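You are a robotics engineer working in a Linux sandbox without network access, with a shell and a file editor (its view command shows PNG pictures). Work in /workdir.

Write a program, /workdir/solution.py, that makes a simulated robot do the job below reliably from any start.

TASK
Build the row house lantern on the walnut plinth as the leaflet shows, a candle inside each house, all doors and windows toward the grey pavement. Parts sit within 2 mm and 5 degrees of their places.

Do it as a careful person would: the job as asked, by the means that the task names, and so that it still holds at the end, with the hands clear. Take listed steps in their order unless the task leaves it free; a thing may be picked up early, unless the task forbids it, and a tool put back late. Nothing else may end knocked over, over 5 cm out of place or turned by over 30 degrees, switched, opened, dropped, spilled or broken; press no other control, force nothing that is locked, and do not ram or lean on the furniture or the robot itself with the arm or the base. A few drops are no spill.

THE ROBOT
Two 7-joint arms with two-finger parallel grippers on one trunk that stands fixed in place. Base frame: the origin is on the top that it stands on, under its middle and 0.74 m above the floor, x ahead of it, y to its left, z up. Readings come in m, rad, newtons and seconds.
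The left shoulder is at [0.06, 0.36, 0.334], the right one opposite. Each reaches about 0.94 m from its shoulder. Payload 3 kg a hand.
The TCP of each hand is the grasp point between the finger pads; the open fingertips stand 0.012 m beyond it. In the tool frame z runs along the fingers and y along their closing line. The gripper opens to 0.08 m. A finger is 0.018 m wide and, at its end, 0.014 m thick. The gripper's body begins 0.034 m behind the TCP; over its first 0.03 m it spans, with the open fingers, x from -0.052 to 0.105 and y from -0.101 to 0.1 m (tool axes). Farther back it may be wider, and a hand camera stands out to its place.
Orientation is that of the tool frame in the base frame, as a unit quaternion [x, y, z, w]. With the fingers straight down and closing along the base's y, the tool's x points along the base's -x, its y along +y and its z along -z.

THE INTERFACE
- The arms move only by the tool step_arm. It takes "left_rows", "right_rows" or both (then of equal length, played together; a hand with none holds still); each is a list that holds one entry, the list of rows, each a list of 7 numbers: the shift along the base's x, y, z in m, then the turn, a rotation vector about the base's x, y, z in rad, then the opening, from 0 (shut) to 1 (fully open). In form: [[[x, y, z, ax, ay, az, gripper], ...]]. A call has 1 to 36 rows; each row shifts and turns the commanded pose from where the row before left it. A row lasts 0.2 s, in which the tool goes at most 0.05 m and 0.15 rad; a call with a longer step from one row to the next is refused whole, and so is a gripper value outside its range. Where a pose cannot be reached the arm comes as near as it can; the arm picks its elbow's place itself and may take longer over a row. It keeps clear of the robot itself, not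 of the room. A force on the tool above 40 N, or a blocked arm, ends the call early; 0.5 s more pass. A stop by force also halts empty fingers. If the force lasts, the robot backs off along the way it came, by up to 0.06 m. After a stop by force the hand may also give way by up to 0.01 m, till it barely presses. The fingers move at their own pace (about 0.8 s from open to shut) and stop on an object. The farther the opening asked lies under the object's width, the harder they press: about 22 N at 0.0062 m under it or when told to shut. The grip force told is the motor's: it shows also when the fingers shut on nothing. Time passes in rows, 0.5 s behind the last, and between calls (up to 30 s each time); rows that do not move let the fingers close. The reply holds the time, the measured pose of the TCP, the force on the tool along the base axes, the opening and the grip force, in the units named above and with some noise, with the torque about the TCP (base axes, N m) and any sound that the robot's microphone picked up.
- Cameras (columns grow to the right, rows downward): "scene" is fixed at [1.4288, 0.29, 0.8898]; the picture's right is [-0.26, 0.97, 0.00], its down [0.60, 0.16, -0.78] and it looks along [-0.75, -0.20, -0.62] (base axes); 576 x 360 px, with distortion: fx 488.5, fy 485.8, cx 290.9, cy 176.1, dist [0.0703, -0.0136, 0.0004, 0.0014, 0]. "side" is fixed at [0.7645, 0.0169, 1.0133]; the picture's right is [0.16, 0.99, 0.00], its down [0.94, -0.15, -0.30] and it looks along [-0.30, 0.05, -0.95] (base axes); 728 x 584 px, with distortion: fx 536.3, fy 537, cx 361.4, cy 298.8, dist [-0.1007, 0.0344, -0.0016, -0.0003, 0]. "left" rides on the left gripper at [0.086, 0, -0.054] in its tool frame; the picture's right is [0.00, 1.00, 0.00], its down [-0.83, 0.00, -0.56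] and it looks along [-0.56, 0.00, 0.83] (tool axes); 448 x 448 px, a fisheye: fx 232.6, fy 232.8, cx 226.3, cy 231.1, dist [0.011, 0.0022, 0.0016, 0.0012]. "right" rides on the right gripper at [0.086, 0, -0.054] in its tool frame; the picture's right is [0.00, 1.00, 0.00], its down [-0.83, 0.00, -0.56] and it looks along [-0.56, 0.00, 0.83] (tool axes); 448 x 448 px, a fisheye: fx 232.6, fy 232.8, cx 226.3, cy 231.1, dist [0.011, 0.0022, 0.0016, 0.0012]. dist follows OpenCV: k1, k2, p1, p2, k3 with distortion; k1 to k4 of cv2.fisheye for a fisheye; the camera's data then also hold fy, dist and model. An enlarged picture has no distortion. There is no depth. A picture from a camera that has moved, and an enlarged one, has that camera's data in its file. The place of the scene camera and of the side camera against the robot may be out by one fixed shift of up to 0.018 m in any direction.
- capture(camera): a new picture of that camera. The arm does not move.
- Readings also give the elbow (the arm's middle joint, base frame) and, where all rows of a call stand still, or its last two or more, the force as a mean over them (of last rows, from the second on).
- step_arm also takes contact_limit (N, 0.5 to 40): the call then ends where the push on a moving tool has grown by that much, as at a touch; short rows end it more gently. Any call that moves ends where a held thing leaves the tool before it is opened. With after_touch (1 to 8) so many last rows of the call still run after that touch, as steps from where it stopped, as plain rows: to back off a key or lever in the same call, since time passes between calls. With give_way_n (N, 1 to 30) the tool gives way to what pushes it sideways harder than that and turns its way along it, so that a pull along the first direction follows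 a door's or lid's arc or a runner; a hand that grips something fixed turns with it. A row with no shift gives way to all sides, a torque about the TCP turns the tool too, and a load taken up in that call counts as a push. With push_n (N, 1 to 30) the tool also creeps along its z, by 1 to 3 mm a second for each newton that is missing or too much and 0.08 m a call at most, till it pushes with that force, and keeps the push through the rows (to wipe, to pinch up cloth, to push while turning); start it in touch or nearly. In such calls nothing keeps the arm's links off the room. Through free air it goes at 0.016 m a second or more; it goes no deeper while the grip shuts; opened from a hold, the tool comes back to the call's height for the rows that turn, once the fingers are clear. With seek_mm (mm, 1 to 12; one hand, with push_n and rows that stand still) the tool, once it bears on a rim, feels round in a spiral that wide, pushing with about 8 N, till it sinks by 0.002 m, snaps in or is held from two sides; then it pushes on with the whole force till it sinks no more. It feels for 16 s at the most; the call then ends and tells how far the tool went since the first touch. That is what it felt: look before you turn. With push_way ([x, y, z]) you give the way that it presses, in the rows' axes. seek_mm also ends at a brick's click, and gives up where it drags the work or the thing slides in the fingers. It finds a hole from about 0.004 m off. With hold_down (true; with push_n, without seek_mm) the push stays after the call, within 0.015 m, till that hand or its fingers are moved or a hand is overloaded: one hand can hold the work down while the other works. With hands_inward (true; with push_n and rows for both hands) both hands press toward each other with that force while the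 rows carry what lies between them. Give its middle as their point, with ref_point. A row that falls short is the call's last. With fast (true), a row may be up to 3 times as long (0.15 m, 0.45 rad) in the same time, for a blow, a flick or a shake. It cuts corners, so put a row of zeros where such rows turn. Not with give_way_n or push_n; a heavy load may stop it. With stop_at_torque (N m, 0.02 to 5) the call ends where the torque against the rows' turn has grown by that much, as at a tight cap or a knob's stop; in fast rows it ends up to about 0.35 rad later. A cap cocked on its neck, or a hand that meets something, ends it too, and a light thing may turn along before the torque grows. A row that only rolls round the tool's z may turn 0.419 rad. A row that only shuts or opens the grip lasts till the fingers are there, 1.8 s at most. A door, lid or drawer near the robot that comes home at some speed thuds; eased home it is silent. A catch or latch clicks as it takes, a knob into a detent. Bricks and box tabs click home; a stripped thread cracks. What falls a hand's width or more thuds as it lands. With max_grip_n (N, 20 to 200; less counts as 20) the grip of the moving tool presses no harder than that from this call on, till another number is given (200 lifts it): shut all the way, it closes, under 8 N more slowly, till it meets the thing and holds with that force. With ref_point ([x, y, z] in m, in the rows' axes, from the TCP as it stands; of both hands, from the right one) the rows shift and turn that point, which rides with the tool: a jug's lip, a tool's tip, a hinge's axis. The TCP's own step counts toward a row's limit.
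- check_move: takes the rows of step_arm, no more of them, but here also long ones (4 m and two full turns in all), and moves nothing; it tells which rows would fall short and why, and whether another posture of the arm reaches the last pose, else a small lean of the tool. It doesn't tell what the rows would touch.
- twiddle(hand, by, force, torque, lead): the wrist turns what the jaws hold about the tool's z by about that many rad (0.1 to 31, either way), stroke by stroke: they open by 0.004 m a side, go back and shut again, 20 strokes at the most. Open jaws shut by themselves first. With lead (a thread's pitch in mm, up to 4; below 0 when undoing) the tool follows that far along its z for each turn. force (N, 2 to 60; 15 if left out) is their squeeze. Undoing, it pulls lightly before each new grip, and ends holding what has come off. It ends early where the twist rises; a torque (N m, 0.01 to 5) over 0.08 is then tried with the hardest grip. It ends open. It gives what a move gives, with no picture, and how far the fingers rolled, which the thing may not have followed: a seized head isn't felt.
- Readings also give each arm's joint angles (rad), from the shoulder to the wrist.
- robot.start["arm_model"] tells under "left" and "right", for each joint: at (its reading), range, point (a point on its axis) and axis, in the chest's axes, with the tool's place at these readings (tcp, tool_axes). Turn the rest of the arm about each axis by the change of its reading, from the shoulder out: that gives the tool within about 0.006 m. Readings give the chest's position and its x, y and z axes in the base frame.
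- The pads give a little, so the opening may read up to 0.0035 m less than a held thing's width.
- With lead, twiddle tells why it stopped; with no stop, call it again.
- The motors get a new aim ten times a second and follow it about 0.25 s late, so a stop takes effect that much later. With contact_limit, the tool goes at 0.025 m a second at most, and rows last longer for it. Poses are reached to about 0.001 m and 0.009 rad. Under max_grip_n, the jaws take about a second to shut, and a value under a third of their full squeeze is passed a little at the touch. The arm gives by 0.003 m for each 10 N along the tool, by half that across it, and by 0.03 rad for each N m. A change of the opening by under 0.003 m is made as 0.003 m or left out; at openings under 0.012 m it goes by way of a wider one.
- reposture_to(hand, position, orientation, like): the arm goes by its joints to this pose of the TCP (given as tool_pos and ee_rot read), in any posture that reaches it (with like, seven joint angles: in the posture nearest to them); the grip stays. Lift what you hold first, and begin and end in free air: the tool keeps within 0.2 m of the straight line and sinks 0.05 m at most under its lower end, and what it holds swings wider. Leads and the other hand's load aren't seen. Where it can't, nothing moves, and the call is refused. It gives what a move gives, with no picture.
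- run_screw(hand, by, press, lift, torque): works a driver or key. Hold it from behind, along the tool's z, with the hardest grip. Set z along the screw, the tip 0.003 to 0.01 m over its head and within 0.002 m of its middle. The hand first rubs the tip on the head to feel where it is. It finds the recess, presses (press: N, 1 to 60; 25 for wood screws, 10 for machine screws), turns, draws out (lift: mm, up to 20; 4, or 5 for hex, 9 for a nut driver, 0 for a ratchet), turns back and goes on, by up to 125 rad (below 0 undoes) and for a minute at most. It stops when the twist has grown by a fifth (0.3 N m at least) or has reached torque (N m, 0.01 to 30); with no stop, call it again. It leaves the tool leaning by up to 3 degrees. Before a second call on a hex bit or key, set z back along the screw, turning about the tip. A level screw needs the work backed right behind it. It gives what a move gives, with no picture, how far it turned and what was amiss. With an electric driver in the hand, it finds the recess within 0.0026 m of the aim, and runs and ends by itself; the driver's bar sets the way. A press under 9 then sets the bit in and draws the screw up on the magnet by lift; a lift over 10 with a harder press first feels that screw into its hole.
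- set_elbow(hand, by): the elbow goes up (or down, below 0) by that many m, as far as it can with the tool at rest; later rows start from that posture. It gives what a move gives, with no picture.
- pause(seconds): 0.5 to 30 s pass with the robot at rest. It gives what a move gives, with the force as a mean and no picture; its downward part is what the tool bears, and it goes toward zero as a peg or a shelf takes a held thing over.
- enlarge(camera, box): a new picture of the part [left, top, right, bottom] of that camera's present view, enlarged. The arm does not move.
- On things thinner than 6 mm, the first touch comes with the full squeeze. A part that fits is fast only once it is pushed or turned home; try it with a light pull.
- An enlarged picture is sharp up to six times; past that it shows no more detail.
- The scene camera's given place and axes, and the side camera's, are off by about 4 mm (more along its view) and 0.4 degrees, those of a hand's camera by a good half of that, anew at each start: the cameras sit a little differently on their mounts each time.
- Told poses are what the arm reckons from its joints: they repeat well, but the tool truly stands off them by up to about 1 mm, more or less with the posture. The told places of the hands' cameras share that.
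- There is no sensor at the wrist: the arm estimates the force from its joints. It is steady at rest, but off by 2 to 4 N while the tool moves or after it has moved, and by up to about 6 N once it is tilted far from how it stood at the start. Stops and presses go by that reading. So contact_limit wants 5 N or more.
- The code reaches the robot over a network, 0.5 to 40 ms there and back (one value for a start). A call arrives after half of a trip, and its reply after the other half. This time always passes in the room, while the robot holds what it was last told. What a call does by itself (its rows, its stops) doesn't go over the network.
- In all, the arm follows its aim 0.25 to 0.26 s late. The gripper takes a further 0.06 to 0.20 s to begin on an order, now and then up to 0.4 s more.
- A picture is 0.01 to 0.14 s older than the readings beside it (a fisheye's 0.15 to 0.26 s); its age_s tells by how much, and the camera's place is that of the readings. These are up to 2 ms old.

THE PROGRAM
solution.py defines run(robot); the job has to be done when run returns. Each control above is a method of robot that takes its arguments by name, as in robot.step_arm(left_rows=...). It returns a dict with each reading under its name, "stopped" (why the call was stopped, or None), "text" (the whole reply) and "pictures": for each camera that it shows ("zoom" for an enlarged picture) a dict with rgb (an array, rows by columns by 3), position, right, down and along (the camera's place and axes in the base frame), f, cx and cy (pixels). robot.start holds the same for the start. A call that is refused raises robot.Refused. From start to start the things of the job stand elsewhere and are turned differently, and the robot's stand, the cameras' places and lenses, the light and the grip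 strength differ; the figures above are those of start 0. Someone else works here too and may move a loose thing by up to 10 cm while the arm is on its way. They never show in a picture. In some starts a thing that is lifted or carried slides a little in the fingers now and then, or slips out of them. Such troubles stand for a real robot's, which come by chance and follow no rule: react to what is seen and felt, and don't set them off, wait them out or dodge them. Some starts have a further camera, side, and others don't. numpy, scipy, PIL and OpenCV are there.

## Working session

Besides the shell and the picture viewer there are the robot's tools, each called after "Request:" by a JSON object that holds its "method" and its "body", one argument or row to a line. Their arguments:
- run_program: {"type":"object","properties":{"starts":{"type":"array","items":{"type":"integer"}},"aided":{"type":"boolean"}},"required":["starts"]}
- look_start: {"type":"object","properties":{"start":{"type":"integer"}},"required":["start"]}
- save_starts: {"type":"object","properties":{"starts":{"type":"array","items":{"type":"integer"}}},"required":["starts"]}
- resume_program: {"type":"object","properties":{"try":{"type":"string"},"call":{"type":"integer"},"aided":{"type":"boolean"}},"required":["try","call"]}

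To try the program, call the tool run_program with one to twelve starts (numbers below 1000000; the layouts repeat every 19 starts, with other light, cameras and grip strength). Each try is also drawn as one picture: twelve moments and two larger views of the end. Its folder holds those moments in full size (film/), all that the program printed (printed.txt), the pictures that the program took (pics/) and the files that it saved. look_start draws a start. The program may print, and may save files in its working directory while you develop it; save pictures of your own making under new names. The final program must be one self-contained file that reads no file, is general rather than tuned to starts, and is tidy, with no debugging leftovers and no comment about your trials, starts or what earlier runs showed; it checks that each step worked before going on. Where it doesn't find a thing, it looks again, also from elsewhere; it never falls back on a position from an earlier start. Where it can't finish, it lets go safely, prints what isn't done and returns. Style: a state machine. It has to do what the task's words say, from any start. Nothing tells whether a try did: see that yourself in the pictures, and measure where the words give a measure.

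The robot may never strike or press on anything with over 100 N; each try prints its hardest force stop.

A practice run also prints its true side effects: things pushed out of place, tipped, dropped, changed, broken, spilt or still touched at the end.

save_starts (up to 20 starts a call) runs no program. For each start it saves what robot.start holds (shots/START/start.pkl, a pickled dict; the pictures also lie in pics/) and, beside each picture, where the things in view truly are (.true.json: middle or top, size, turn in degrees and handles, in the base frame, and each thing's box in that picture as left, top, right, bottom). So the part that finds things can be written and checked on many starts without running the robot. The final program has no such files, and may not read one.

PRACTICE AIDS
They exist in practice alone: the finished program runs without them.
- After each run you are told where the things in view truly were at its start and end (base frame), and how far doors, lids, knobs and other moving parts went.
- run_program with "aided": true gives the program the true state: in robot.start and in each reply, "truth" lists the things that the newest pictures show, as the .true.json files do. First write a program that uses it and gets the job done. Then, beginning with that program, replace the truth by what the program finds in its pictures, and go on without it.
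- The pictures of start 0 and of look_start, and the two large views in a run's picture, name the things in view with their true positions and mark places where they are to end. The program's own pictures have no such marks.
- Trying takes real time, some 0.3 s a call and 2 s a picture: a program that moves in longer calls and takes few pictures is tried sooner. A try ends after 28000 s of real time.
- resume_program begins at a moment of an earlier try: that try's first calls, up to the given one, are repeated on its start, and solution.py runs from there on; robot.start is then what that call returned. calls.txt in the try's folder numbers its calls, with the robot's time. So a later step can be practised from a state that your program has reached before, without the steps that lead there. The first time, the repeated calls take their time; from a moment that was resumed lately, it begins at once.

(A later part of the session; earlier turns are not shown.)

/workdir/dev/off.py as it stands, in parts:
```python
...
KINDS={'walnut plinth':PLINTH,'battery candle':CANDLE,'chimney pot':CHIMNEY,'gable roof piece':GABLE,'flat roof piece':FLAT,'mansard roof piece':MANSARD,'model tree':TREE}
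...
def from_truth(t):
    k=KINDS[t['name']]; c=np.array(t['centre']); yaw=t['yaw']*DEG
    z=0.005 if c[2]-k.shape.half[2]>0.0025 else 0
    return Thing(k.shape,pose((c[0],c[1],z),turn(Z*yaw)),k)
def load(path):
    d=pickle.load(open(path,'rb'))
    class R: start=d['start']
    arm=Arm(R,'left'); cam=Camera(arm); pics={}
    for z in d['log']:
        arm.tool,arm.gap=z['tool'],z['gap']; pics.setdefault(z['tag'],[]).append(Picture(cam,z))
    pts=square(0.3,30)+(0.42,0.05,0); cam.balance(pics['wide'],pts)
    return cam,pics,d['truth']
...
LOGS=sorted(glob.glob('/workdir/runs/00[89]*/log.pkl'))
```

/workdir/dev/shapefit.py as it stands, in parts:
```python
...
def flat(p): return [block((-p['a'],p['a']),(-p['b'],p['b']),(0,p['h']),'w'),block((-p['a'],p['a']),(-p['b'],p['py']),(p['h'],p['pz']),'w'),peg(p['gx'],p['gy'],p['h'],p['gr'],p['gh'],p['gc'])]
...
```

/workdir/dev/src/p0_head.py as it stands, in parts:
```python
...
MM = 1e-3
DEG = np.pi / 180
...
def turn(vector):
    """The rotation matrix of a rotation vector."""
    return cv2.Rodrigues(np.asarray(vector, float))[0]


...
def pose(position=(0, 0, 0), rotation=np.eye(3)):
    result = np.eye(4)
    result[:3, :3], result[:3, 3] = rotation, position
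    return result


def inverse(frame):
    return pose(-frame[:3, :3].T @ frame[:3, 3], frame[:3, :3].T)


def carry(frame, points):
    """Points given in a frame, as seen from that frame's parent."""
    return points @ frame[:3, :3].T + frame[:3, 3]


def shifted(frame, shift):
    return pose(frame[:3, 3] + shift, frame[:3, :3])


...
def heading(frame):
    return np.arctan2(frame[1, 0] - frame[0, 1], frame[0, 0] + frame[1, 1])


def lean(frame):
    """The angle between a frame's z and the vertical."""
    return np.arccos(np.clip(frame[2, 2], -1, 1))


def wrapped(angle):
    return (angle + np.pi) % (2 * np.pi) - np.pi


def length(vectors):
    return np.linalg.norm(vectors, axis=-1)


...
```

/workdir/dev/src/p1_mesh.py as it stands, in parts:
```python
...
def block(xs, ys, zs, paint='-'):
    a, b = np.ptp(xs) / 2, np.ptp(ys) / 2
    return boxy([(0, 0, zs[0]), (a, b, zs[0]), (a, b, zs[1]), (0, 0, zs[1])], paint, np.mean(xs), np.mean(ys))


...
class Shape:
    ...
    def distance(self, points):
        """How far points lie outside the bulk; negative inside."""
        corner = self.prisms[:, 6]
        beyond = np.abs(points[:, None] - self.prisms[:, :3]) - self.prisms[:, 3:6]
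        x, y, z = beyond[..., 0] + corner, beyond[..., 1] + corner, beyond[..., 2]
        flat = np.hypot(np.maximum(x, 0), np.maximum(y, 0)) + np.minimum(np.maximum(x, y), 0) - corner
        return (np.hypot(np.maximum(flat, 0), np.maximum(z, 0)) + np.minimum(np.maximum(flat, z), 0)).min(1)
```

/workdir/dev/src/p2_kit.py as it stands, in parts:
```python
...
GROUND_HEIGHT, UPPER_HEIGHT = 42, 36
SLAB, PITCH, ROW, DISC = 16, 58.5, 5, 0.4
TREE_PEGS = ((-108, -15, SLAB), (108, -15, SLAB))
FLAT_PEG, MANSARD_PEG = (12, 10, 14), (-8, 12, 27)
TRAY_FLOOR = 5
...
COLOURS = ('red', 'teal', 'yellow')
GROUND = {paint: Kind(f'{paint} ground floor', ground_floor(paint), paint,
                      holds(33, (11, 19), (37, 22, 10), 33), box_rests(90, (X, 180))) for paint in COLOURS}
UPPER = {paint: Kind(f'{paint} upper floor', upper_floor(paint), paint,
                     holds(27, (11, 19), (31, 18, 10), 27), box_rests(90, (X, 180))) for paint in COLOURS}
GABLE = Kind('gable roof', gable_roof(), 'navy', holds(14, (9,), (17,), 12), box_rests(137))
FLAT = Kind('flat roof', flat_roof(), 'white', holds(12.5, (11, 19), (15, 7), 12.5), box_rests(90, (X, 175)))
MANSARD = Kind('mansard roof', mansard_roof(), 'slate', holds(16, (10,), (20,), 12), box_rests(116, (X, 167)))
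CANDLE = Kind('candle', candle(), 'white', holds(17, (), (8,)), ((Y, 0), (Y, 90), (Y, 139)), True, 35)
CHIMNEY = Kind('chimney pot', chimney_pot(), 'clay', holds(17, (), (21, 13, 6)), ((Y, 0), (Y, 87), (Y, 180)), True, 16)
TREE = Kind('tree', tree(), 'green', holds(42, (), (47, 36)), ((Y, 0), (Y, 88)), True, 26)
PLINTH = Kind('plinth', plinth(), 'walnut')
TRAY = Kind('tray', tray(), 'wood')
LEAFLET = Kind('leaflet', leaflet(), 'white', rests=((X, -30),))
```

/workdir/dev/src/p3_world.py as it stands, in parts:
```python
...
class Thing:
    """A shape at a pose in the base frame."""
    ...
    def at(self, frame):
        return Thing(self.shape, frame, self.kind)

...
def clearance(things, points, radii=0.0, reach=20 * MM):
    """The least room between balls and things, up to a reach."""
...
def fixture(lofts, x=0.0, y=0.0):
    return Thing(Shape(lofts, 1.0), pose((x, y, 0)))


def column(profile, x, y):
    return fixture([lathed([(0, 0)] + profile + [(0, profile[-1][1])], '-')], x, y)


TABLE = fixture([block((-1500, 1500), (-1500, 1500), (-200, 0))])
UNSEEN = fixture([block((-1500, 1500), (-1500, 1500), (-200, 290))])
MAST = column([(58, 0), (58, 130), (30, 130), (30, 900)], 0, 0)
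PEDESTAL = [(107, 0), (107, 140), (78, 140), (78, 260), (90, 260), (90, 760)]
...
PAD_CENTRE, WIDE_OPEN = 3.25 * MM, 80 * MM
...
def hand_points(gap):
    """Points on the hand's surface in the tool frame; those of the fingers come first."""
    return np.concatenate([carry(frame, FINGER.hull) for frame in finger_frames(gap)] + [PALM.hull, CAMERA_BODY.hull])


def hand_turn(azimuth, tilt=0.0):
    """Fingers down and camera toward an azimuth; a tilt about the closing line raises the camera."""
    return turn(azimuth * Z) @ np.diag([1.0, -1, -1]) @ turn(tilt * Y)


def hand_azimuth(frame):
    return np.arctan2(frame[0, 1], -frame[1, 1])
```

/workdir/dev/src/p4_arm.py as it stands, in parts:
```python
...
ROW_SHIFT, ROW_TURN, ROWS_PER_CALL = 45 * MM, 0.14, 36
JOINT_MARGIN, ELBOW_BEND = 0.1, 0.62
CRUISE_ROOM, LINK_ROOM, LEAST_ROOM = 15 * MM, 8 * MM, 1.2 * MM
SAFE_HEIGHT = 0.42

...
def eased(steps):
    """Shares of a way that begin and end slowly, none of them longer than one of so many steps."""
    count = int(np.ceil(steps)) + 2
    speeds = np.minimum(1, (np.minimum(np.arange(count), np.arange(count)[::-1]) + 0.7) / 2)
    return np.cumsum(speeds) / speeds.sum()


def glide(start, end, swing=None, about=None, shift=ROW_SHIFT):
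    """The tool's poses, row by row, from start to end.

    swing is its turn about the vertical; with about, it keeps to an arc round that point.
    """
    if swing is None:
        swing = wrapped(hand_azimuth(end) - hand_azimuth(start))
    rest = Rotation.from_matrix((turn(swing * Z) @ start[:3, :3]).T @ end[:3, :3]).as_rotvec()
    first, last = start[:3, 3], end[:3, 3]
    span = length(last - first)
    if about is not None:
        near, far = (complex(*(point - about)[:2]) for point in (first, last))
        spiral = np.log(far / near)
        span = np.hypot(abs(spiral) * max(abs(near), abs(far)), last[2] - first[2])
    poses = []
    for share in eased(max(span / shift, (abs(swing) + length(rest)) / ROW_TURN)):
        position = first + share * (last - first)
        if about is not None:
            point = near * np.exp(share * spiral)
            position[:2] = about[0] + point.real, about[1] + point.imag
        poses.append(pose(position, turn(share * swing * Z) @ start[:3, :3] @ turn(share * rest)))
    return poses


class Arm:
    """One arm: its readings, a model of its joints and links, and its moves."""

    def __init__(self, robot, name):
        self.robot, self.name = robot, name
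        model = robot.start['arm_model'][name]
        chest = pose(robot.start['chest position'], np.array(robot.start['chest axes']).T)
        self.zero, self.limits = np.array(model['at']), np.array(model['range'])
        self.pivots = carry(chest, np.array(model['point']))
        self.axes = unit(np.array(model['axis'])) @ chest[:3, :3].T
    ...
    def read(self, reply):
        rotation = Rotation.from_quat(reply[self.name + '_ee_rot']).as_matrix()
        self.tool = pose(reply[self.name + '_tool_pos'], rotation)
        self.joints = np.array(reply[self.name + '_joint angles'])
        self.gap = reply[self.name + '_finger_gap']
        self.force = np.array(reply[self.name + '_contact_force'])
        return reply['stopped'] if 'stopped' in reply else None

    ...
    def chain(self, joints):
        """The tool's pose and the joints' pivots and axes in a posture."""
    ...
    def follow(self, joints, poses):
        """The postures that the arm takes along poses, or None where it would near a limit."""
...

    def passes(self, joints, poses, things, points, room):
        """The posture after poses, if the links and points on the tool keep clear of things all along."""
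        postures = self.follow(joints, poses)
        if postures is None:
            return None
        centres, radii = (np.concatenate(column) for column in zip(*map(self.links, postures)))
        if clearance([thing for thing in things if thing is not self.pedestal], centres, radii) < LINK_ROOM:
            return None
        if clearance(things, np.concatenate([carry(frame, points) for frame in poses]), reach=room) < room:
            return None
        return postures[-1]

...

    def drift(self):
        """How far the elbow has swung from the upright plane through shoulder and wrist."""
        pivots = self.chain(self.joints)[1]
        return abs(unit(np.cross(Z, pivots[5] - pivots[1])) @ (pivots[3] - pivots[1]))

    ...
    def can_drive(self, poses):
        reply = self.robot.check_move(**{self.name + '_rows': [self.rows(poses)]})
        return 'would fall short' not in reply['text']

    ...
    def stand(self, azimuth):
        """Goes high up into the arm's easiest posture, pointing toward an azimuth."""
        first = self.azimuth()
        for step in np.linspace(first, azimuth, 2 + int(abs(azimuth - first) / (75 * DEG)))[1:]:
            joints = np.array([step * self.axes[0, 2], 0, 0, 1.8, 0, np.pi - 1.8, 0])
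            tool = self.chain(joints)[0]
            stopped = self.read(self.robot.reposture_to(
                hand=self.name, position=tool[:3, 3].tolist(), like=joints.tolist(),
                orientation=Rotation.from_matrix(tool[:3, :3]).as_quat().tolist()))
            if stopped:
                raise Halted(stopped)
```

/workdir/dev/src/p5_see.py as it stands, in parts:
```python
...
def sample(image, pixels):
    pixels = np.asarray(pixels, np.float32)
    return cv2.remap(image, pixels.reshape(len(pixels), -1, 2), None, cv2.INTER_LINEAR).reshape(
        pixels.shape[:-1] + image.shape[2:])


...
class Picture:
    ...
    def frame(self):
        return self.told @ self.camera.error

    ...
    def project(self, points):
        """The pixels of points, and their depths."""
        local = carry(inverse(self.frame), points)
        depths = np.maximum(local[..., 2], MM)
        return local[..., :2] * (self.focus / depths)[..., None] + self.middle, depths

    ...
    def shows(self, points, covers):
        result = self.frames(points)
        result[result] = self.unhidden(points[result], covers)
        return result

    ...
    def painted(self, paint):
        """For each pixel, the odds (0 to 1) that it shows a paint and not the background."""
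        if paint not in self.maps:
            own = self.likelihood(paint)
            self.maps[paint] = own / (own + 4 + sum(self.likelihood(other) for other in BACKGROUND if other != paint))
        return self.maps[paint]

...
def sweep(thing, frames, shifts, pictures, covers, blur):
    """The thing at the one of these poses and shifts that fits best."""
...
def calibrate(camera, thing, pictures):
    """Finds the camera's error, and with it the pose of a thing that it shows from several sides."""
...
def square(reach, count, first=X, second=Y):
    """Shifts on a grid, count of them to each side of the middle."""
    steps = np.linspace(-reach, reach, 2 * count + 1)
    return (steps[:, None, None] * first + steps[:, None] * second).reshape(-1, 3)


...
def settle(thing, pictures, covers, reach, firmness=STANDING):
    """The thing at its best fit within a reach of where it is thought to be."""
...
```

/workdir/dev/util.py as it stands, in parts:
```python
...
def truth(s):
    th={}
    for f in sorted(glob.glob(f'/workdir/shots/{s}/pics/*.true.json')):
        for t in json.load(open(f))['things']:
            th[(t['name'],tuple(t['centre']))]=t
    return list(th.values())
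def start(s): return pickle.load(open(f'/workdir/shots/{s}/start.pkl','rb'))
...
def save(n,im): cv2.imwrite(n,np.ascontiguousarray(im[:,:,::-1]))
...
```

```bash
cd /workdir/dev
cat > src/p6_find.py <<'E'
# ---------------------------------------------------------------- finding things

SURE, LIKELY = 0.5, 0.4


def look_alikes(kind):
    storeys = [GROUND.get(kind.paint), UPPER.get(kind.paint)]
    return storeys if kind in storeys else [kind]


def best_views(pictures, point, radius, covers, count=2):
    """The pictures that show most of a ball round a point."""
    ball = point + square(0.7 * radius, 2)
    shares = np.array([picture.shows(ball, covers).mean() for picture in pictures])
    return [pictures[i] for i in np.argsort(-shares, kind='stable')[:count] if shares[i] > max(0.2, shares.max() / 2)]


class Scene:
    """All that is known to stand on the table."""

    def __init__(self, fixtures):
        self.fixtures, self.things = fixtures, []

    def all(self, *kinds):
        return [thing for thing in self.things if thing.kind in kinds]

    def others(self, *things):
        return self.fixtures + [thing for thing in self.things if thing not in things]

    def floor(self, points):
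        """The height of what a part would stand on at these points."""
        heights = np.zeros(points.shape[:-1])
        for thing in self.all(TRAY, PLINTH):
            inside = (np.abs(carry(inverse(thing.frame), points))[..., :2] < thing.shape.half[:2]).all(-1)
            heights[inside] = (TRAY_FLOOR if thing.kind is TRAY else SLAB) * MM
        return heights

    def resting(self, kind, rotation, spot):
        """A thing of a kind that lies in this turn with its middle over a spot."""
        height = self.floor(spot) * bool(kind.pads) - (kind.shape.vertices @ rotation[2]).min()
        return Thing(kind.shape, pose([*(spot - rotation @ kind.shape.centre)[:2], height], rotation), kind)

    def spots(self, kind, pictures, covers, middle, reach):
        """The free spots near a middle where the pictures show a blob of a kind's paint, the likeliest first."""
        step = max(4 * MM, kind.shape.radius / 12)
        count = int(reach / step)
        grid = square(count * step, count) + (*middle[:2], 4 * MM + kind.shape.half[2] * (0.5 if kind is LEAFLET else 1.2))
        votes, views = np.zeros((2, len(grid)), np.float32)
        for picture in pictures:
            shown = picture.shows(grid, covers)
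            if shown.any():
                votes[shown] += sample(picture.painted(kind.paint), picture.project(grid[shown])[0])
                views[shown] += 1
        share = (votes / np.maximum(views, 1)).reshape(2 * count + 1, -1)
        near, far = (cv2.GaussianBlur(share, (0, 0), k * kind.shape.half[:2].max() / step) for k in (0.55, 1.4))
        heat = near - 0.9 * far
        peaks = np.flatnonzero((heat == cv2.dilate(heat, np.ones((5, 5)))) & (heat > 0.04))
        solids = [thing for thing in covers if thing.kind not in (TRAY, PLINTH)]
        return [spot for spot in grid[peaks[np.argsort(-heat.flat[peaks])]] if clearance(solids, spot[None]) > 6 * MM]

    def seek(self, kind, rest, spot, pictures, covers):
        """The best fit near a spot for a kind of thing in one of its rests, turned any way."""
        size, upright = kind.shape.radius, rest is kind.rests[0]
        steps = 1 if kind.spun and abs(rest[2, 2]) > 0.9 else 40 if size > 0.1 else 36 if upright else 24
        angles = np.arange(steps) * 2 * np.pi / steps
        angles = angles[angles < np.pi] if upright and kind.pads else angles
        reach = max(0.6 * size, 16 * MM)
        shifts = square(reach, 7)
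        shifts[:, 2] = (self.floor(spot + shifts) - self.floor(spot)) * bool(kind.pads)
        frames = [self.resting(kind, turn(angle * Z) @ rest, spot).frame for angle in angles]
        thing = sweep(Thing(kind.shape, frames[0], kind), frames, shifts, pictures, covers, reach / 11)
        return self.readings([kind], [0], thing, pictures, covers, reach / 5)[0]

    def readings(self, kinds, angles, thing, pictures, covers, reach=3 * MM):
        """The fits of a thing when read as each kind and turned by each angle, the best first."""
        fits = []
        for kind, angle in itertools.product(kinds, angles):
            rival = self.resting(kind, thing.frame[:3, :3] @ turn(angle * Z), thing.centre)
            firmness = STANDING if kind is LEAFLET or lean(rival.frame) < 2 * DEG else TUMBLED
            fits.append(Fit.of(settle(rival, pictures, covers, reach, firmness), pictures, covers))
        return sorted(fits, key=lambda fit: -fit.evidence)

    def examine(self, kind, rests, spot, pictures, covers):
        """The best fit near a spot among a kind's rests, its look-alikes and its four sides."""
        fit = max((self.seek(kind, rest, spot, pictures, covers) for rest in rests), key=lambda fit: fit.evidence)
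        if kind.spun or kind is LEAFLET or fit.edges < 0.6 * LIKELY:
            return fit
        angles = np.arange(2 if kind is TRAY else 4) * np.pi / 2
        best, second, *_ = self.readings(look_alikes(kind), angles, fit.thing, pictures, covers)
        best.lead = best.evidence - second.evidence
        return best

    def search(self, kind, rests, pictures, middle, reach, wanted):
        """Adds up to so many things that look like a kind and are not yet known."""
        spots, doubtful = self.spots(kind, pictures, self.others(), middle, reach)[:wanted + 7], []
        wanted += len(self.things)
        for spot in spots:
            views = best_views(pictures, spot, kind.shape.radius, self.others(), 2 if kind.pads else 3)
            if views and len(self.things) < wanted:
                fit = self.examine(kind, rests, spot, views, self.others())
                self.admit(fit) if fit.edges > SURE else doubtful.append(fit)
        for fit in sorted(doubtful, key=lambda fit: -fit.edges):
            if len(self.things) < wanted and fit.edges > LIKELY:
                self.admit(fit)

    def admit(self, fit):
        """Takes a fit for a thing if it is well seen and stands clear of the known ones."""
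        thing = fit.thing
        if fit.seen > 3 * thing.shape.radius and fit.paint > (0.3 if thing.kind.pads else 0.1):
            if clearance(self.things, carry(thing.frame, thing.shape.hull[::3])) > -3.5 * MM:
                self.things.append(thing)

    def free_spots(self, part, near, count=4):
        """Level spots between the trays and the plinth where a part has most room, close to a point."""
        corners = np.concatenate([carry(thing.frame, thing.shape.vertices) for thing in self.all(TRAY, PLINTH)])
        outline = cv2.convexHull(np.float32(corners[:, :2]))
        grid = square(0.4, 20) + near * (1, 1, 0)
        grid = grid[[cv2.pointPolygonTest(outline, point[:2].tolist(), True) > 30 * MM for point in grid]]
        heights = self.floor(grid[:, None] + square(part.shape.radius + 10 * MM, 2))
        grid = grid[(np.ptp(heights, axis=1) == 0) & (heights[:, 0] < SLAB * MM)]
        room = np.min([thing.distance(grid + 15 * MM * Z, 0.12) for thing in self.others(part) if thing.kind is not TRAY], 0)
        spots = []
        for i in np.argsort(0.2 * length(grid - near) - room):
            if room[i] > part.shape.radius + 15 * MM and all(length(grid[i] - spot) > 0.09 for spot in spots):
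                spots.append(grid[i])
        return spots[:count]
E
cat > t_find.py <<'E'
from off import *
def scene0(cam): return Scene([MAST,cam.arm.pedestal,column(PEDESTAL,0.06,-0.36)])
MID=np.array([0.42,0.05,0])
def big(cam,pics):
    S=scene0(cam)
    for k,n in((PLINTH,1),(LEAFLET,1),(TRAY,2)):
        S.search(k,k.rests,pics['wide'],MID,0.5,n)
        if k is PLINTH:
            P=S.things[0]; P.frame=calibrate(cam,P,pics['plinth']+[p for p in pics['tile']+pics['wide'] if p.shows(carry(P.frame,PLINTH.shape.hull[::20]),S.fixtures).mean()>.6]).frame
    return S
ORDER=[(GROUND['teal'],3),(GROUND['yellow'],2),(GROUND['red'],2),(FLAT,1),(GABLE,1),(MANSARD,1),(TREE,2),(CANDLE,3),(CHIMNEY,2)]
if __name__=='__main__':
  for path in [LOGS[int(i)] for i in sys.argv[1:]]:
    cam,pics,tr=load(path); t0=time.time(); S=big(cam,pics); T=[from_truth(t) for t in tr]; t1=time.time()
    for rests in (slice(0,1),slice(1,None)):
        for k,n in ORDER:
            n-=len(S.all(*look_alikes(k)))
            if n: S.search(k,k.rests[rests],pics['tile'],MID,.5,n)
    line=''
    for f in S.things:
        t=min(T,key=lambda t:length(t.centre-f.centre)); d=length(t.centre-f.centre)*1e3; dy=wrapped(heading(t.frame)-heading(f.frame))/DEG*(not f.kind.spun)
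        if f.kind not in(TRAY,LEAFLET,TREE) and (d>2.5 or abs(dy)>3 or t.kind is not f.kind or lean(f.frame)>.1): line+=' | %s%s d%.1f y%.0f lean%.0f'%(f.kind.name,'' if t.kind is f.kind else ' WRONG',d,dy,lean(f.frame)/DEG)
    print(path[14:26],len(S.things),'of 21, big %.0fs parts %.0fs'%(t1-t0,time.time()-t1),line)
    pickle.dump([(t.kind.name,t.frame) for t in S.things],open('/workdir/dev/scene_%s.pkl'%path.split('/')[3][9:],'wb'))
E
export OMP_NUM_THREADS=1 OPENBLAS_NUM_THREADS=1; (python3 t_find.py 0 1 2 > /tmp/o1 2>&1 & python3 t_find.py 3 4 5 > /tmp/o2 2>&1; wait; cat /tmp/o1 /tmp/o2)
```

```text
008_start15/ 21 of 21, big 4s parts 10s  | chimney pot d3.3 y0 lean174
009_start10/ 21 of 21, big 7s parts 12s 
009_start13/ 21 of 21, big 7s parts 10s  | red ground floor d1.2 y-180 lean0
009_start24/ 21 of 21, big 6s parts 11s  | yellow ground floor d1.3 y-180 lean0
009_start3/l 21 of 21, big 4s parts 11s 
009_start8/l 20 of 21, big 6s parts 21s  | teal ground floor d1.5 y-180 lean0
```

```bash
cd /workdir/dev; export OMP_NUM_THREADS=1; cat > /tmp/t.py <<'E'
import sys; sys.path.insert(0,'/workdir/dev')
from t_find import *
K={k.name:k for k in list(KINDS.values())+[TRAY,LEAFLET,PLINTH]}
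cam,pics,tr=load(LOGS[5]); S=big(cam,pics); S.things=[Thing(K[n].shape,f,K[n]) for n,f in pickle.load(open('scene_8.pkl','rb'))]
print([t.kind.name for t in S.things]); print([(t['centre'],t.get('tilt')) for t in tr if 'chim' in t['name']], [t.centre for t in S.all(CHIMNEY)])
for sp in S.spots(CHIMNEY,pics['tile'],S.others(),MID,.5)[:8]:
    v=best_views(pics['tile'],sp,CHIMNEY.shape.radius,S.others()); f=S.examine(CHIMNEY,CHIMNEY.rests[:1],sp,v,S.others()); print(sp,f.thing.centre,f.edges,f.paint,f.seen,clearance(S.things,carry(f.thing.frame,f.thing.shape.hull[::3])))
E
python3 /tmp/t.py
```

```text
['plinth', 'leaflet', 'tray', 'tray', 'teal ground floor', 'teal upper floor', 'teal upper floor', 'yellow ground floor', 'yellow upper floor', 'red ground floor', 'red upper floor', 'flat roof', 'gable roof', 'tree', 'tree', 'candle', 'candle', 'candle', 'chimney pot', 'chimney pot']
[([0.572, 0.378, 0.016], 0), ([0.747, 0.17, 0.011], 0)] [array([0.573 , 0.3779, 0.016 ]), array([0.7487, 0.1691, 0.011 ])]
[ 0.216  -0.25    0.0172] [ 0.2174 -0.2471  0.016 ] 0.11081740239796152 0.3060377188254315 0.22582481742380686 -4.604062805003452e-06
[ 0.296  -0.206   0.0172] [ 0.3036 -0.2128  0.016 ] 0.12122528650494295 0.176820340600037 0.23209993674508927 -0.003228396361850565
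[ 0.176  -0.198   0.0172] [ 0.1727 -0.1984  0.016 ] 0.1790037381849669 0.1889951834466486 0.12312723454184175 -5.659721827118783e-06
[ 0.352  -0.158   0.0172] [ 0.3507 -0.1661  0.016 ] 0.17595362555511182 0.17403806094608607 0.23341250937389563 -0.0033233312659806044
[0.636  0.386  0.0172] [0.6344 0.3837 0.016 ] 0.12249666629923799 0.17413696695344827 0.23052927222060082 -0.003053560176074159
[ 0.284  -0.234   0.0172] [ 0.2914 -0.225   0.016 ] 0.1744218846785645 0.18322186047088562 0.2319623449952928 -0.0032281941780632414
[ 0.24   -0.15    0.0172] [ 0.2391 -0.1482  0.016 ] 0.10493305847986252 0.12885073133910233 0.2543277904265233 -2.6808879568778615e-06
[0.604  0.414  0.0172] [0.6082 0.4094 0.016 ] 0.14547233067324333 0.23928114519468324 0.23631019182085655 -0.003478111165517543
```

```bash
cd /workdir/dev; export OMP_NUM_THREADS=1; cat >> /tmp/t.py <<'E'
print('--'); t=[from_truth(t) for t in tr if 'mans' in t['name']][0]; print(t.centre)
for sp in S.spots(MANSARD,pics['tile'],S.others(),MID,.5)[:12]:
    v=best_views(pics['tile'],sp,MANSARD.shape.radius,S.others())
    if not v: print(sp,'noview'); continue
    f=S.examine(MANSARD,MANSARD.rests[:1],sp,v,S.others()); print(sp,f.thing.centre,'%.2f %.2f %.2f'%(f.edges,f.paint,f.seen),clearance(S.things,carry(f.thing.frame,f.thing.shape.hull[::3])))
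p=pics['tile'][15]; save('/tmp/a.png',grid([p.rgb[::-1,::-1],np.dstack([np.uint8(255*p.painted('slate'))[::-1,::-1]]*3),np.dstack([np.uint8(255*p.painted('navy'))[::-1,::-1]]*3)],3))
E
python3 /tmp/t.py | sed -n '/--/,$p'
```

```text
--
[ 0.076 -0.165  0.023]
[ 0.076  -0.162   0.0256] [ 0.071  -0.1603  0.023 ] 0.37 0.58 0.48 -9.905951378694731e-06
[0.288  0.426  0.0256] [0.2767 0.4206 0.018 ] 0.31 0.90 0.27 0.02
[ 0.248  -0.106   0.0256] [ 0.2522 -0.1033  0.023 ] 0.33 0.56 0.80 -0.006941985311338336
[0.144  0.054  0.0256] [0.1171 0.0793 0.018 ] 0.18 0.50 0.02 -0.02044441249817531
[0.248  0.166  0.0256] [0.2322 0.1961 0.018 ] 0.08 0.91 0.29 -0.020420515343362665
[0.4    0.33   0.0256] [0.3726 0.3329 0.018 ] 0.22 0.50 0.52 -0.02028474239723279
[0.328  0.242  0.0256] [0.2975 0.2588 0.018 ] 0.17 0.51 0.40 -0.020469421171407043
[0.052  0.09   0.0256] [0.0721 0.115  0.018 ] 0.14 0.50 0.06 -0.0009459990942075683
[ 0.376  -0.022   0.0256] [ 0.3966 -0.0249  0.034 ] 0.17 0.12 0.78 -0.001817144259058363
[0.464  0.51   0.0256] [0.4444 0.5021 0.018 ] 0.01 0.17 0.59 0.02
[ 0.008  -0.078   0.0256] [ 0.0056 -0.0471  0.018 ] 0.11 0.00 0.19 0.02
[0.02   0.146  0.0256] noview
```

View /tmp/a.png

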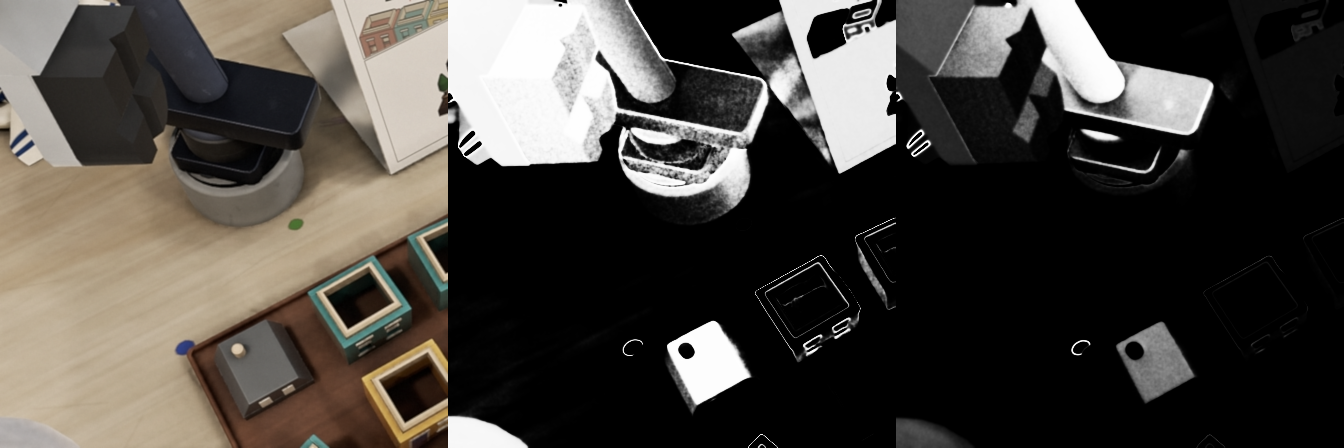

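```bash
cd /workdir/dev; export OMP_NUM_THREADS=1 OPENBLAS_NUM_THREADS=1; python3 - <<'E'
p='src/p6_find.py'; s=open(p).read()
s=s.replace("        angles = angles[angles < np.pi] if upright and kind.pads else angles\n","")
s=s.replace("return self.readings([kind], [0], thing, pictures, covers, reach / 5)[0]","return self.readings([kind], [0], thing, pictures, covers, reach / 4)[0]")
s=s.replace("covers, reach=3 * MM):","covers, reach=5 * MM):")
open(p,'w').write(s)
p='src/p4_arm.py'; s=open(p).read()
old=s[s.index("    def passes("):s.index("    def drift(")]
new='''    def links_clear(self, postures, things):
        centres, radii = (np.concatenate(column) for column in zip(*map(self.links, postures)))
        return clearance([thing for thing in things if thing is not self.pedestal], centres, radii) >= LINK_ROOM

    def route(self, joints, start, end, things, gap, load=None, ceiling=LOOSE):
        """A free way up, across above a ceiling and down: its poses and the last posture, or None."""
        hand = hand_points(gap)[::3]
        laden = hand if load is None else np.concatenate([hand, carry(load.frame, load.shape.hull[::4])])
        swing = wrapped(hand_azimuth(end) - hand_azimuth(start))
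        lowest = min(carry(frame, laden)[:, 2].min() - frame[2, 3] for frame in (start, end))
        base = max(start[2, 3], end[2, 3], ceiling + CRUISE_ROOM - lowest)
        for swing in (swing, swing - 2 * np.pi * np.sign(swing)):
            for level in base + np.array([0, 0.03, 0.06, 0.1, 0.16, 0.24, 0.32]):
                first, last = (shifted(frame, (level - frame[2, 3]) * Z) for frame in (start, end))
                up, across, down = glide(start, first), glide(first, last, swing, self.base), glide(last, end)
                postures = self.follow(joints, up + across + down)
                if postures is None or not self.links_clear(postures[-1:], things):
                    break
                if (self.links_clear(postures[len(up):], things) and sweeps_clear(things, across, laden, CRUISE_ROOM)
                        and sweeps_clear(things, down, hand, LEAST_ROOM)):
                    return up + across + down, postures[-1]
        return None

'''
s=s.replace(old,new)
s=s.replace("CRUISE_ROOM, LINK_ROOM, LEAST_ROOM = 15 * MM, 8 * MM, 1.2 * MM\nSAFE_HEIGHT = 0.42","CRUISE_ROOM, LINK_ROOM, LEAST_ROOM = 15 * MM, 8 * MM, 0.8 * MM\nLOOSE, UNSEEN, SAFE_HEIGHT = 0.07, 0.29, 0.42")
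s=s.replace('''    poses = []
    for share in eased(max(span / shift, (abs(swing) + length(rest)) / ROW_TURN)):''','''    poses, steps = [], max(span / shift, (abs(swing) + length(rest)) / ROW_TURN)
    for share in eased(steps) if steps > 1e-3 else []:''')
s=s.replace('''class Arm:
''','''def sweeps_clear(things, poses, points, room):
    """Whether points on the tool keep some room from things in each of the poses."""
    return not poses or clearance(things, np.concatenate([carry(frame, points) for frame in poses]), reach=room) >= room


class Arm:
''')
s=s.replace('''            joints = np.array([step * self.axes[0, 2], 0, 0, 1.8, 0, np.pi - 1.8, 0])
''','''            joints = self.easy_posture(step)
''')
s=s.replace('''    def drift(self):''','''    def easy_posture(self, azimuth):
        return np.array([azimuth * self.axes[0, 2], 0, 0, 1.8, 0, np.pi - 1.8, 0])

    def drift(self):''')
open(p,'w').write(s)
p='src/p3_world.py'; s=open(p).read()
s=s.replace("UNSEEN = fixture([block((-1500, 1500), (-1500, 1500), (-200, 290))])\n","")
open(p,'w').write(s)
E
cat > src/p7_plan.py <<'E'
# ---------------------------------------------------------------- planning grips

MAX_LEAN = 62 * DEG
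MARGINS = ((6 * MM, 0.0), (3.5 * MM, 1.0), (2 * MM, 3.0))


@dataclass(eq=False)
class Grip:
    """How the fingers hold a part: the tool's pose in the part's frame."""
    kind: Kind
    frame: np.ndarray
    width: float
    cost: float = 0.0

    @property
    def load(self):
        return Thing(self.kind.shape, inverse(self.frame), self.kind)


def grips(kind):
    for rank, (axis, shift, height) in enumerate(kind.pads):
        centre = np.array([shift, 0, height] if axis else [0, shift, height]) * MM
        for azimuth in (0,) if kind.spun else (0, 180) if axis else (90, -90):
            for tilt in range(-180, 180, 12):
                rotation = hand_turn(azimuth * DEG, tilt * DEG)
                yield Grip(kind, pose(centre - PAD_CENTRE * rotation[:, 2], rotation), kind.widths[axis], 0.6 * rank)


def spins(kind, frame):
    """The poses in which a part is just as it is in this one."""
    if not kind.spun:
        return [frame]
    level = np.arctan2(frame[2, 1], frame[2, 0])
    return [frame @ pose(rotation=turn((level + angle * DEG) * Z)) for angle in range(0, 360, 12)]


@dataclass(eq=False)
class Stance:
    """The hand on a part at one end of a transfer, and how far the fingers open there."""
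    planner: 'Planner'
    grip: Grip
    frame: np.ndarray
    margin: float
    cost: float

    @property
    def tool(self):
        return self.frame @ self.grip.frame

    @property
    def gap(self):
        return self.grip.width + 2 * self.margin

    @cached_property
    def is_free(self):
        things = self.planner.things + [Thing(self.grip.kind.shape, self.frame)]
        return sweeps_clear(things, [self.tool], hand_points(self.gap), 0.45 * self.margin)

    @cached_property
    def way(self):
        planner = self.planner
        return planner.arm.route(planner.joints, planner.tool, self.tool, planner.things, self.gap)

    @cached_property
    def is_allowed(self):
        return self.planner.allows(self.way[0])


class Planner:
    """Finds grips for one arm among things.  Given a posture, it plans from there and asks the robot nothing."""

    def __init__(self, arm, things, posture=None):
        self.arm, self.things, self.supposed = arm, things, posture is not None
        self.joints, self.tool = (posture, arm.chain(posture)[0]) if self.supposed else (arm.joints, arm.tool)

    def allows(self, poses):
        return self.supposed or self.arm.can_drive(poses)

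    def stances(self, grip, frames):
        """The stances of a grip at a part's poses, each given with a cost."""
        for extra, frame in frames:
            tool = frame @ grip.frame
            tilt = np.pi - lean(tool)
            if tilt < MAX_LEAN and abs(tool[2, 1]) < 0.5:
                outward = np.arctan2(*(tool[:2, 3] - self.arm.base[:2])[::-1])
                cost = extra + tilt / (20 * DEG) + 10 * abs(tool[2, 1]) + 0.2 * abs(wrapped(hand_azimuth(tool) - outward))
                yield from (Stance(self, grip, frame, margin, cost + more) for margin, more in MARGINS)

    def transfer(self, part, goals, useful=lambda frame: True):
        """The best stances for taking up a part and putting it at one of the goals, or None."""
        starts, options = [(0, frame) for frame in spins(part.kind, part.frame)], []
        for grip in grips(part.kind):
            picks = list(self.stances(grip, starts))
            puts = list(self.stances(grip, goals)) if picks else []
            options += [(grip.cost + pick.cost + put.cost, pick, put) for pick in picks for put in puts]
        failures = 0
        for _, pick, put in sorted(options, key=lambda option: option[0]):
            if pick.is_free and put.is_free and pick.way and put.way and useful(put.frame):
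                onward = self.arm.route(pick.way[1], pick.tool, put.tool, self.things, put.gap, pick.grip.load)
                if onward and pick.is_allowed and put.is_allowed:
                    return pick, put
                failures += not onward
                if failures > 30:
                    break
        return None

    def delivery(self, grip, goals, useful=lambda frame: True):
        """The best stance for putting the part that is held at one of the goals, or None."""
        for put in sorted(self.stances(grip, goals), key=lambda put: put.cost):
            if put.is_free and put.way and useful(put.frame) and put.is_allowed:
                return put
        return None


# ---------------------------------------------------------------- the leaflet's steps

@dataclass(eq=False)
class Step:
    """One part's place in the plinth's frame.

    after is the step just under it, and support the one that it mates with (None for the plinth).
    """
    kind: Kind
    place: np.ndarray
    after: 'Step' = None
    support: 'Step' = None


def leaflet_steps():
    steps, tops = [], {}

    def add(kind, house, height, x=0, y=0):
        under = tops.get(house)
        place = pose(np.array([(house - 1) * PITCH + x, ROW + y, SLAB + height]) * MM)
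        steps.append(Step(kind, place, under, under if under and under.kind is not CANDLE else None))
        tops[house] = steps[-1]

    eaves = GROUND_HEIGHT + UPPER_HEIGHT
    for house in range(3):
        add(CANDLE, house, DISC)
    for kinds, height in ((GROUND, 0), (UPPER, GROUND_HEIGHT)):
        for house, paint in enumerate(COLOURS):
            add(kinds[paint], house, height)
    add(UPPER['teal'], 1, eaves)
    add(GABLE, 0, eaves)
    add(MANSARD, 2, eaves)
    add(FLAT, 1, eaves + UPPER_HEIGHT)
    add(CHIMNEY, 2, eaves + MANSARD_PEG[2], *MANSARD_PEG[:2])
    add(CHIMNEY, 1, eaves + UPPER_HEIGHT + FLAT_PEG[2], *FLAT_PEG[:2])
    return steps + [Step(TREE, pose(np.array(where) * MM)) for where in TREE_PEGS]
E
sed -i 's/p\[0-6\]/p[0-7]/' off.py
cat > t_plan.py <<'E'
from off import *
K={k.name:k for k in list(KINDS.values())+[TRAY,LEAFLET,PLINTH]}
def show(s): 
    g=s.grip.frame; return 'tilt%.0f m%.1f'%((np.pi-lean(s.tool))/DEG*np.sign(s.tool[2,0]+1e-9),s.margin*1e3)
for st in map(int,sys.argv[1:]):
    class R: start=start(st)
    L,Rr=Arm(R,'left'),Arm(R,'right'); S=Scene([TABLE,MAST,L.pedestal,Rr.pedestal])
    S.things=[Thing(K[n].shape,f,K[n]) for n,f in pickle.load(open('scene_10.pkl','rb')) if n in('tray','leaflet')]
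    seen=[]
    for t in truth(st):
        if t['name'] in KINDS and all(length(np.array(t['centre'])-c)>.01 for c in seen): seen.append(np.array(t['centre'])); S.things.append(from_truth(t))
    P=S.all(PLINTH)[0]; P.frame[2,3]=0; out=[]; t0=time.time()
    for step in leaflet_steps():
        goal=P.frame@step.place; c=[t for t in S.all(step.kind) if not hasattr(t,'done')]
        if not c: 
            c=[S.resting(step.kind,np.eye(3),S.free_spots(Thing(step.kind.shape,pose(),step.kind),P.centre)[0])]; S.things+=c
            if step.kind is not TREE: out.append('(fake %s)'%step.kind.name)
        part=c[0]; goals=[(0,f) for f in spins(step.kind,goal)]; t1=time.time()
        r=Planner(L,S.others(part),L.easy_posture(-45*DEG)).transfer(part,goals)
        if r is None:
            r2=Planner(Rr,S.others(part),Rr.easy_posture(30*DEG)).transfer(part,goals)
            sp=S.free_spots(part,P.centre); g2=[(0,S.resting(part.kind,turn(a*DEG*Z),s).frame) for s in sp for a in range(0,360,45)]
            r3=[Planner(A,S.others(part),A.easy_posture(a*DEG)).transfer(part,g2) for A,a in((L,-45),(Rr,30))]
            r4=[[bool(Planner(A,S.others(part),A.easy_posture(a*DEG)).transfer(part.at(g2[8*i][1]),goals)) for i in range(1)] for A,a in((L,-45),(Rr,30))]
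            out.append('\n    %s at %s: NO; right %s; stage L %s R %s; from stage %s %.0fs\n   '%(step.kind.name,part.centre[:2].round(2),r2 and [show(x) for x in r2],*[x and show(x[0]) for x in r3],r4,time.time()-t1))
        elif r[0].grip.cost or any(show(x)not in('tilt0 m6.0','tilt-0 m6.0') for x in r): out.append('%s r%.0f %s>%s%s;'%(step.kind.name[:9],r[0].grip.cost/.6,show(r[0]),show(r[1]),' %.0fs'%(time.time()-t1)*(time.time()-t1>3)))
        part.frame=goal; part.done=1
    print(st,'P',P.centre[:2].round(2),round(heading(P.frame)/DEG),'%.0fs'%(time.time()-t0),' '.join(out),flush=True)
E
(timeout 560 python3 t_plan.py 0 1 2 3 4 5 > /tmp/o1 2>&1 & timeout 560 python3 t_plan.py 6 7 8 9 10 11 > /tmp/o2 2>&1; wait; cat /tmp/o1 /tmp/o2)
```

```text
Traceback (most recent call last):
  File "/workdir/dev/t_plan.py", line 24, in <module>
    r4=[[bool(Planner(A,S.others(part),A.easy_posture(a*DEG)).transfer(part.at(g2[8*i][1]),goals)) for i in range(1)] for A,a in((L,-45),(Rr,30))]
                                                                               ~~^^^^^
IndexError: list index out of range
Traceback (most recent call last):
  File "/workdir/dev/t_plan.py", line 24, in <module>
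    r4=[[bool(Planner(A,S.others(part),A.easy_posture(a*DEG)).transfer(part.at(g2[8*i][1]),goals)) for i in range(1)] for A,a in((L,-45),(Rr,30))]
                                                                               ~~^^^^^
IndexError: list index out of range
```

```bash
cd /workdir/dev; export OMP_NUM_THREADS=1 OPENBLAS_NUM_THREADS=1; sed -i 's/Scene(\[TABLE,MAST/Scene([MAST/' t_plan.py; sed -i 's/self.arm, self.things, self.supposed = arm, things, posture is not None/self.arm, self.things, self.supposed = arm, things + [TABLE], posture is not None/' src/p7_plan.py
(timeout 560 python3 t_plan.py 0 1 2 3 4 5 > /tmp/o1 2>&1 & timeout 560 python3 t_plan.py 6 7 8 9 10 11 > /tmp/o2 2>&1; wait; cat /tmp/o1 /tmp/o2)
```

```text
0 P [ 0.47 -0.01] 170 19s candle r0 tilt-12 m2.0>tilt-12 m6.0; teal grou r0 tilt-12 m6.0>tilt-12 m6.0; teal uppe r0 tilt24 m6.0>tilt24 m6.0; 
    mansard roof at [ 0.11 -0.2 ]: NO; right None; stage L None R tilt48 m6.0; from stage [[True], [True]] 11s
    chimney p r0 tilt12 m6.0>tilt12 m6.0; tree r0 tilt-24 m6.0>tilt-24 m6.0; tree r1 tilt24 m6.0>tilt24 m6.0;
1 P [0.43 0.01] -95 12s red groun r0 tilt12 m6.0>tilt12 m6.0; 
    teal ground floor at [ 0.17 -0.26]: NO; right None; stage L tilt-12 m6.0 R None; from stage [[True], [True]] 4s
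    yellow gr r0 tilt12 m6.0>tilt12 m6.0; teal uppe r0 tilt12 m6.0>tilt12 m6.0; teal uppe r0 tilt24 m6.0>tilt24 m6.0; mansard r r0 tilt48 m6.0>tilt48 m6.0; flat roof r1 tilt12 m6.0>tilt12 m6.0; chimney p r1 tilt0 m6.0>tilt0 m6.0; tree r0 tilt-24 m6.0>tilt-24 m6.0; tree r1 tilt24 m6.0>tilt24 m6.0;
2 P [0.44 0.04] -11 10s candle r0 tilt0 m3.5>tilt0 m6.0; teal grou r1 tilt-12 m6.0>tilt-12 m6.0; teal uppe r0 tilt-12 m6.0>tilt-12 m6.0; teal uppe r0 tilt36 m6.0>tilt36 m6.0; gable roo r1 tilt0 m2.0>tilt0 m6.0; 
    mansard roof at [ 0.08 -0.16]: NO; right None; stage L None R None; from stage [[True], [True]] 4s
    tree r0 tilt24 m6.0>tilt24 m6.0; tree r1 tilt-24 m6.0>tilt-24 m6.0;
3 P [0.46 0.02] -31 13s 
    teal ground floor at [ 0.18 -0.25]: NO; right None; stage L tilt-12 m6.0 R tilt48 m6.0; from stage [[True], [True]] 4s
    teal uppe r0 tilt-24 m6.0>tilt-24 m6.0; teal uppe r0 tilt48 m3.5>tilt48 m6.0; gable roo r1 tilt0 m2.0>tilt0 m6.0; 
    mansard roof at [ 0.07 -0.16]: NO; right None; stage L None R None; from stage [[True], [True]] 3s
    chimney p r1 tilt0 m6.0>tilt0 m6.0; tree r0 tilt24 m6.0>tilt24 m6.0; tree r1 tilt-24 m6.0>tilt-24 m6.0;
4 P [ 0.43 -0.02] 114 13s teal grou r0 tilt-12 m6.0>tilt-12 m6.0; teal uppe r0 tilt-12 m6.0>tilt-12 m6.0; teal uppe r8 tilt-12 m6.0>tilt-12 m6.0; gable roo r1 tilt0 m2.0>tilt0 m6.0; 
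    mansard roof at [ 0.08 -0.16]: NO; right None; stage L None R None; from stage [[True], [True]] 4s
    chimney p r0 tilt12 m6.0>tilt12 m6.0; tree r0 tilt-24 m6.0>tilt-24 m6.0; tree r1 tilt-24 m6.0>tilt-24 m6.0;
5 P [ 0.44 -0.  ] -66 27s red groun r0 tilt-12 m3.5>tilt-12 m6.0; teal grou r0 tilt-12 m6.0>tilt-12 m6.0; red upper r0 tilt-12 m6.0>tilt-12 m6.0; teal uppe r0 tilt-12 m6.0>tilt-12 m6.0; teal uppe r0 tilt36 m6.0>tilt36 m6.0; gable roo r1 tilt0 m2.0>tilt0 m6.0; 
    mansard roof at [ 0.08 -0.16]: NO; right None; stage L None R None; from stage [[True], [True]] 4s
    flat roof r1 tilt-12 m6.0>tilt-12 m6.0; chimney p r1 tilt-12 m3.5>tilt-12 m6.0; tree r0 tilt48 m6.0>tilt48 m3.5 17s; tree r1 tilt-24 m6.0>tilt-24 m6.0;
6 P [0.42 0.04] 118 12s candle r0 tilt0 m2.0>tilt0 m6.0; red groun r0 tilt-24 m6.0>tilt-24 m6.0; teal grou r5 tilt-12 m6.0>tilt-12 m6.0; teal uppe r0 tilt-12 m6.0>tilt-12 m6.0; teal uppe r1 tilt60 m6.0>tilt60 m6.0; 
    mansard roof at [ 0.06 -0.15]: NO; right None; stage L None R None; from stage [[True], [True]] 4s
    tree r0 tilt-24 m6.0>tilt-24 m6.0; tree r0 tilt36 m6.0>tilt36 m6.0;
7 P [ 0.45 -0.04] 150 8s teal grou r0 tilt-12 m6.0>tilt-12 m6.0; mansard r r0 tilt48 m6.0>tilt48 m6.0; chimney p r0 tilt12 m6.0>tilt12 m6.0; tree r0 tilt-24 m6.0>tilt-24 m6.0; tree r0 tilt36 m6.0>tilt36 m6.0 3s;
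8 P [0.44 0.  ] -128 15s 
    teal ground floor at [ 0.15 -0.24]: NO; right None; stage L tilt-12 m6.0 R None; from stage [[True], [True]] 4s
    teal uppe r0 tilt12 m6.0>tilt12 m6.0; teal uppe r0 tilt36 m6.0>tilt36 m6.0; gable roo r1 tilt0 m2.0>tilt0 m6.0; 
    mansard roof at [ 0.08 -0.16]: NO; right None; stage L None R None; from stage [[True], [True]] 4s
    tree r0 tilt-24 m6.0>tilt-24 m6.0; tree r1 tilt24 m6.0>tilt24 m6.0;
9 P [ 0.4  -0.09] 136 73s 
    red ground floor at [ 0.16 -0.25]: NO; right None; stage L None R None; from stage [[True], [True]] 4s
    teal grou r7 tilt-12 m3.5>tilt-12 m6.0; 
    mansard roof at [ 0.11 -0.2 ]: NO; right ['tilt48 m6.0', 'tilt48 m6.0']; stage L tilt48 m6.0 R tilt48 m6.0; from stage [[True], [True]] 5s
    flat roof r1 tilt24 m6.0>tilt24 m6.0; 
    tree at [0.52 0.03]: NO; right ['tilt-24 m6.0', 'tilt-24 m6.0']; stage L tilt0 m6.0 R tilt0 m6.0; from stage [[False], [True]] 57s
    tree r0 tilt36 m6.0>tilt36 m6.0 3s;
10 P [0.4  0.02] -92 18s candle r0 tilt-12 m6.0>tilt-12 m6.0; 
    teal ground floor at [ 0.13 -0.22]: NO; right None; stage L tilt-12 m6.0 R None; from stage [[True], [True]] 6s
    red upper r0 tilt12 m6.0>tilt12 m6.0; teal uppe r0 tilt12 m6.0>tilt12 m6.0; teal uppe r0 tilt36 m6.0>tilt36 m6.0; gable roo r1 tilt0 m2.0>tilt0 m6.0; 
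    mansard roof at [ 0.08 -0.16]: NO; right None; stage L None R None; from stage [[True], [True]] 4s
    flat roof r1 tilt12 m6.0>tilt12 m6.0; tree r0 tilt-24 m6.0>tilt-24 m6.0; tree r1 tilt-24 m6.0>tilt-24 m6.0;
11 P [ 0.43 -0.02] 103 11s red groun r0 tilt-24 m6.0>tilt-24 m6.0; teal grou r7 tilt-12 m6.0>tilt-12 m6.0; teal uppe r0 tilt-12 m6.0>tilt-12 m6.0; teal uppe r0 tilt48 m6.0>tilt48 m6.0; gable roo r1 tilt0 m2.0>tilt0 m6.0; 
    mansard roof at [ 0.06 -0.15]: NO; right None; stage L None R None; from stage [[True], [True]] 4s
    chimney p r0 tilt-12 m6.0>tilt-12 m6.0; tree r0 tilt-24 m6.0>tilt-24 m6.0; tree r1 tilt-24 m6.0>tilt-24 m6.0;
```

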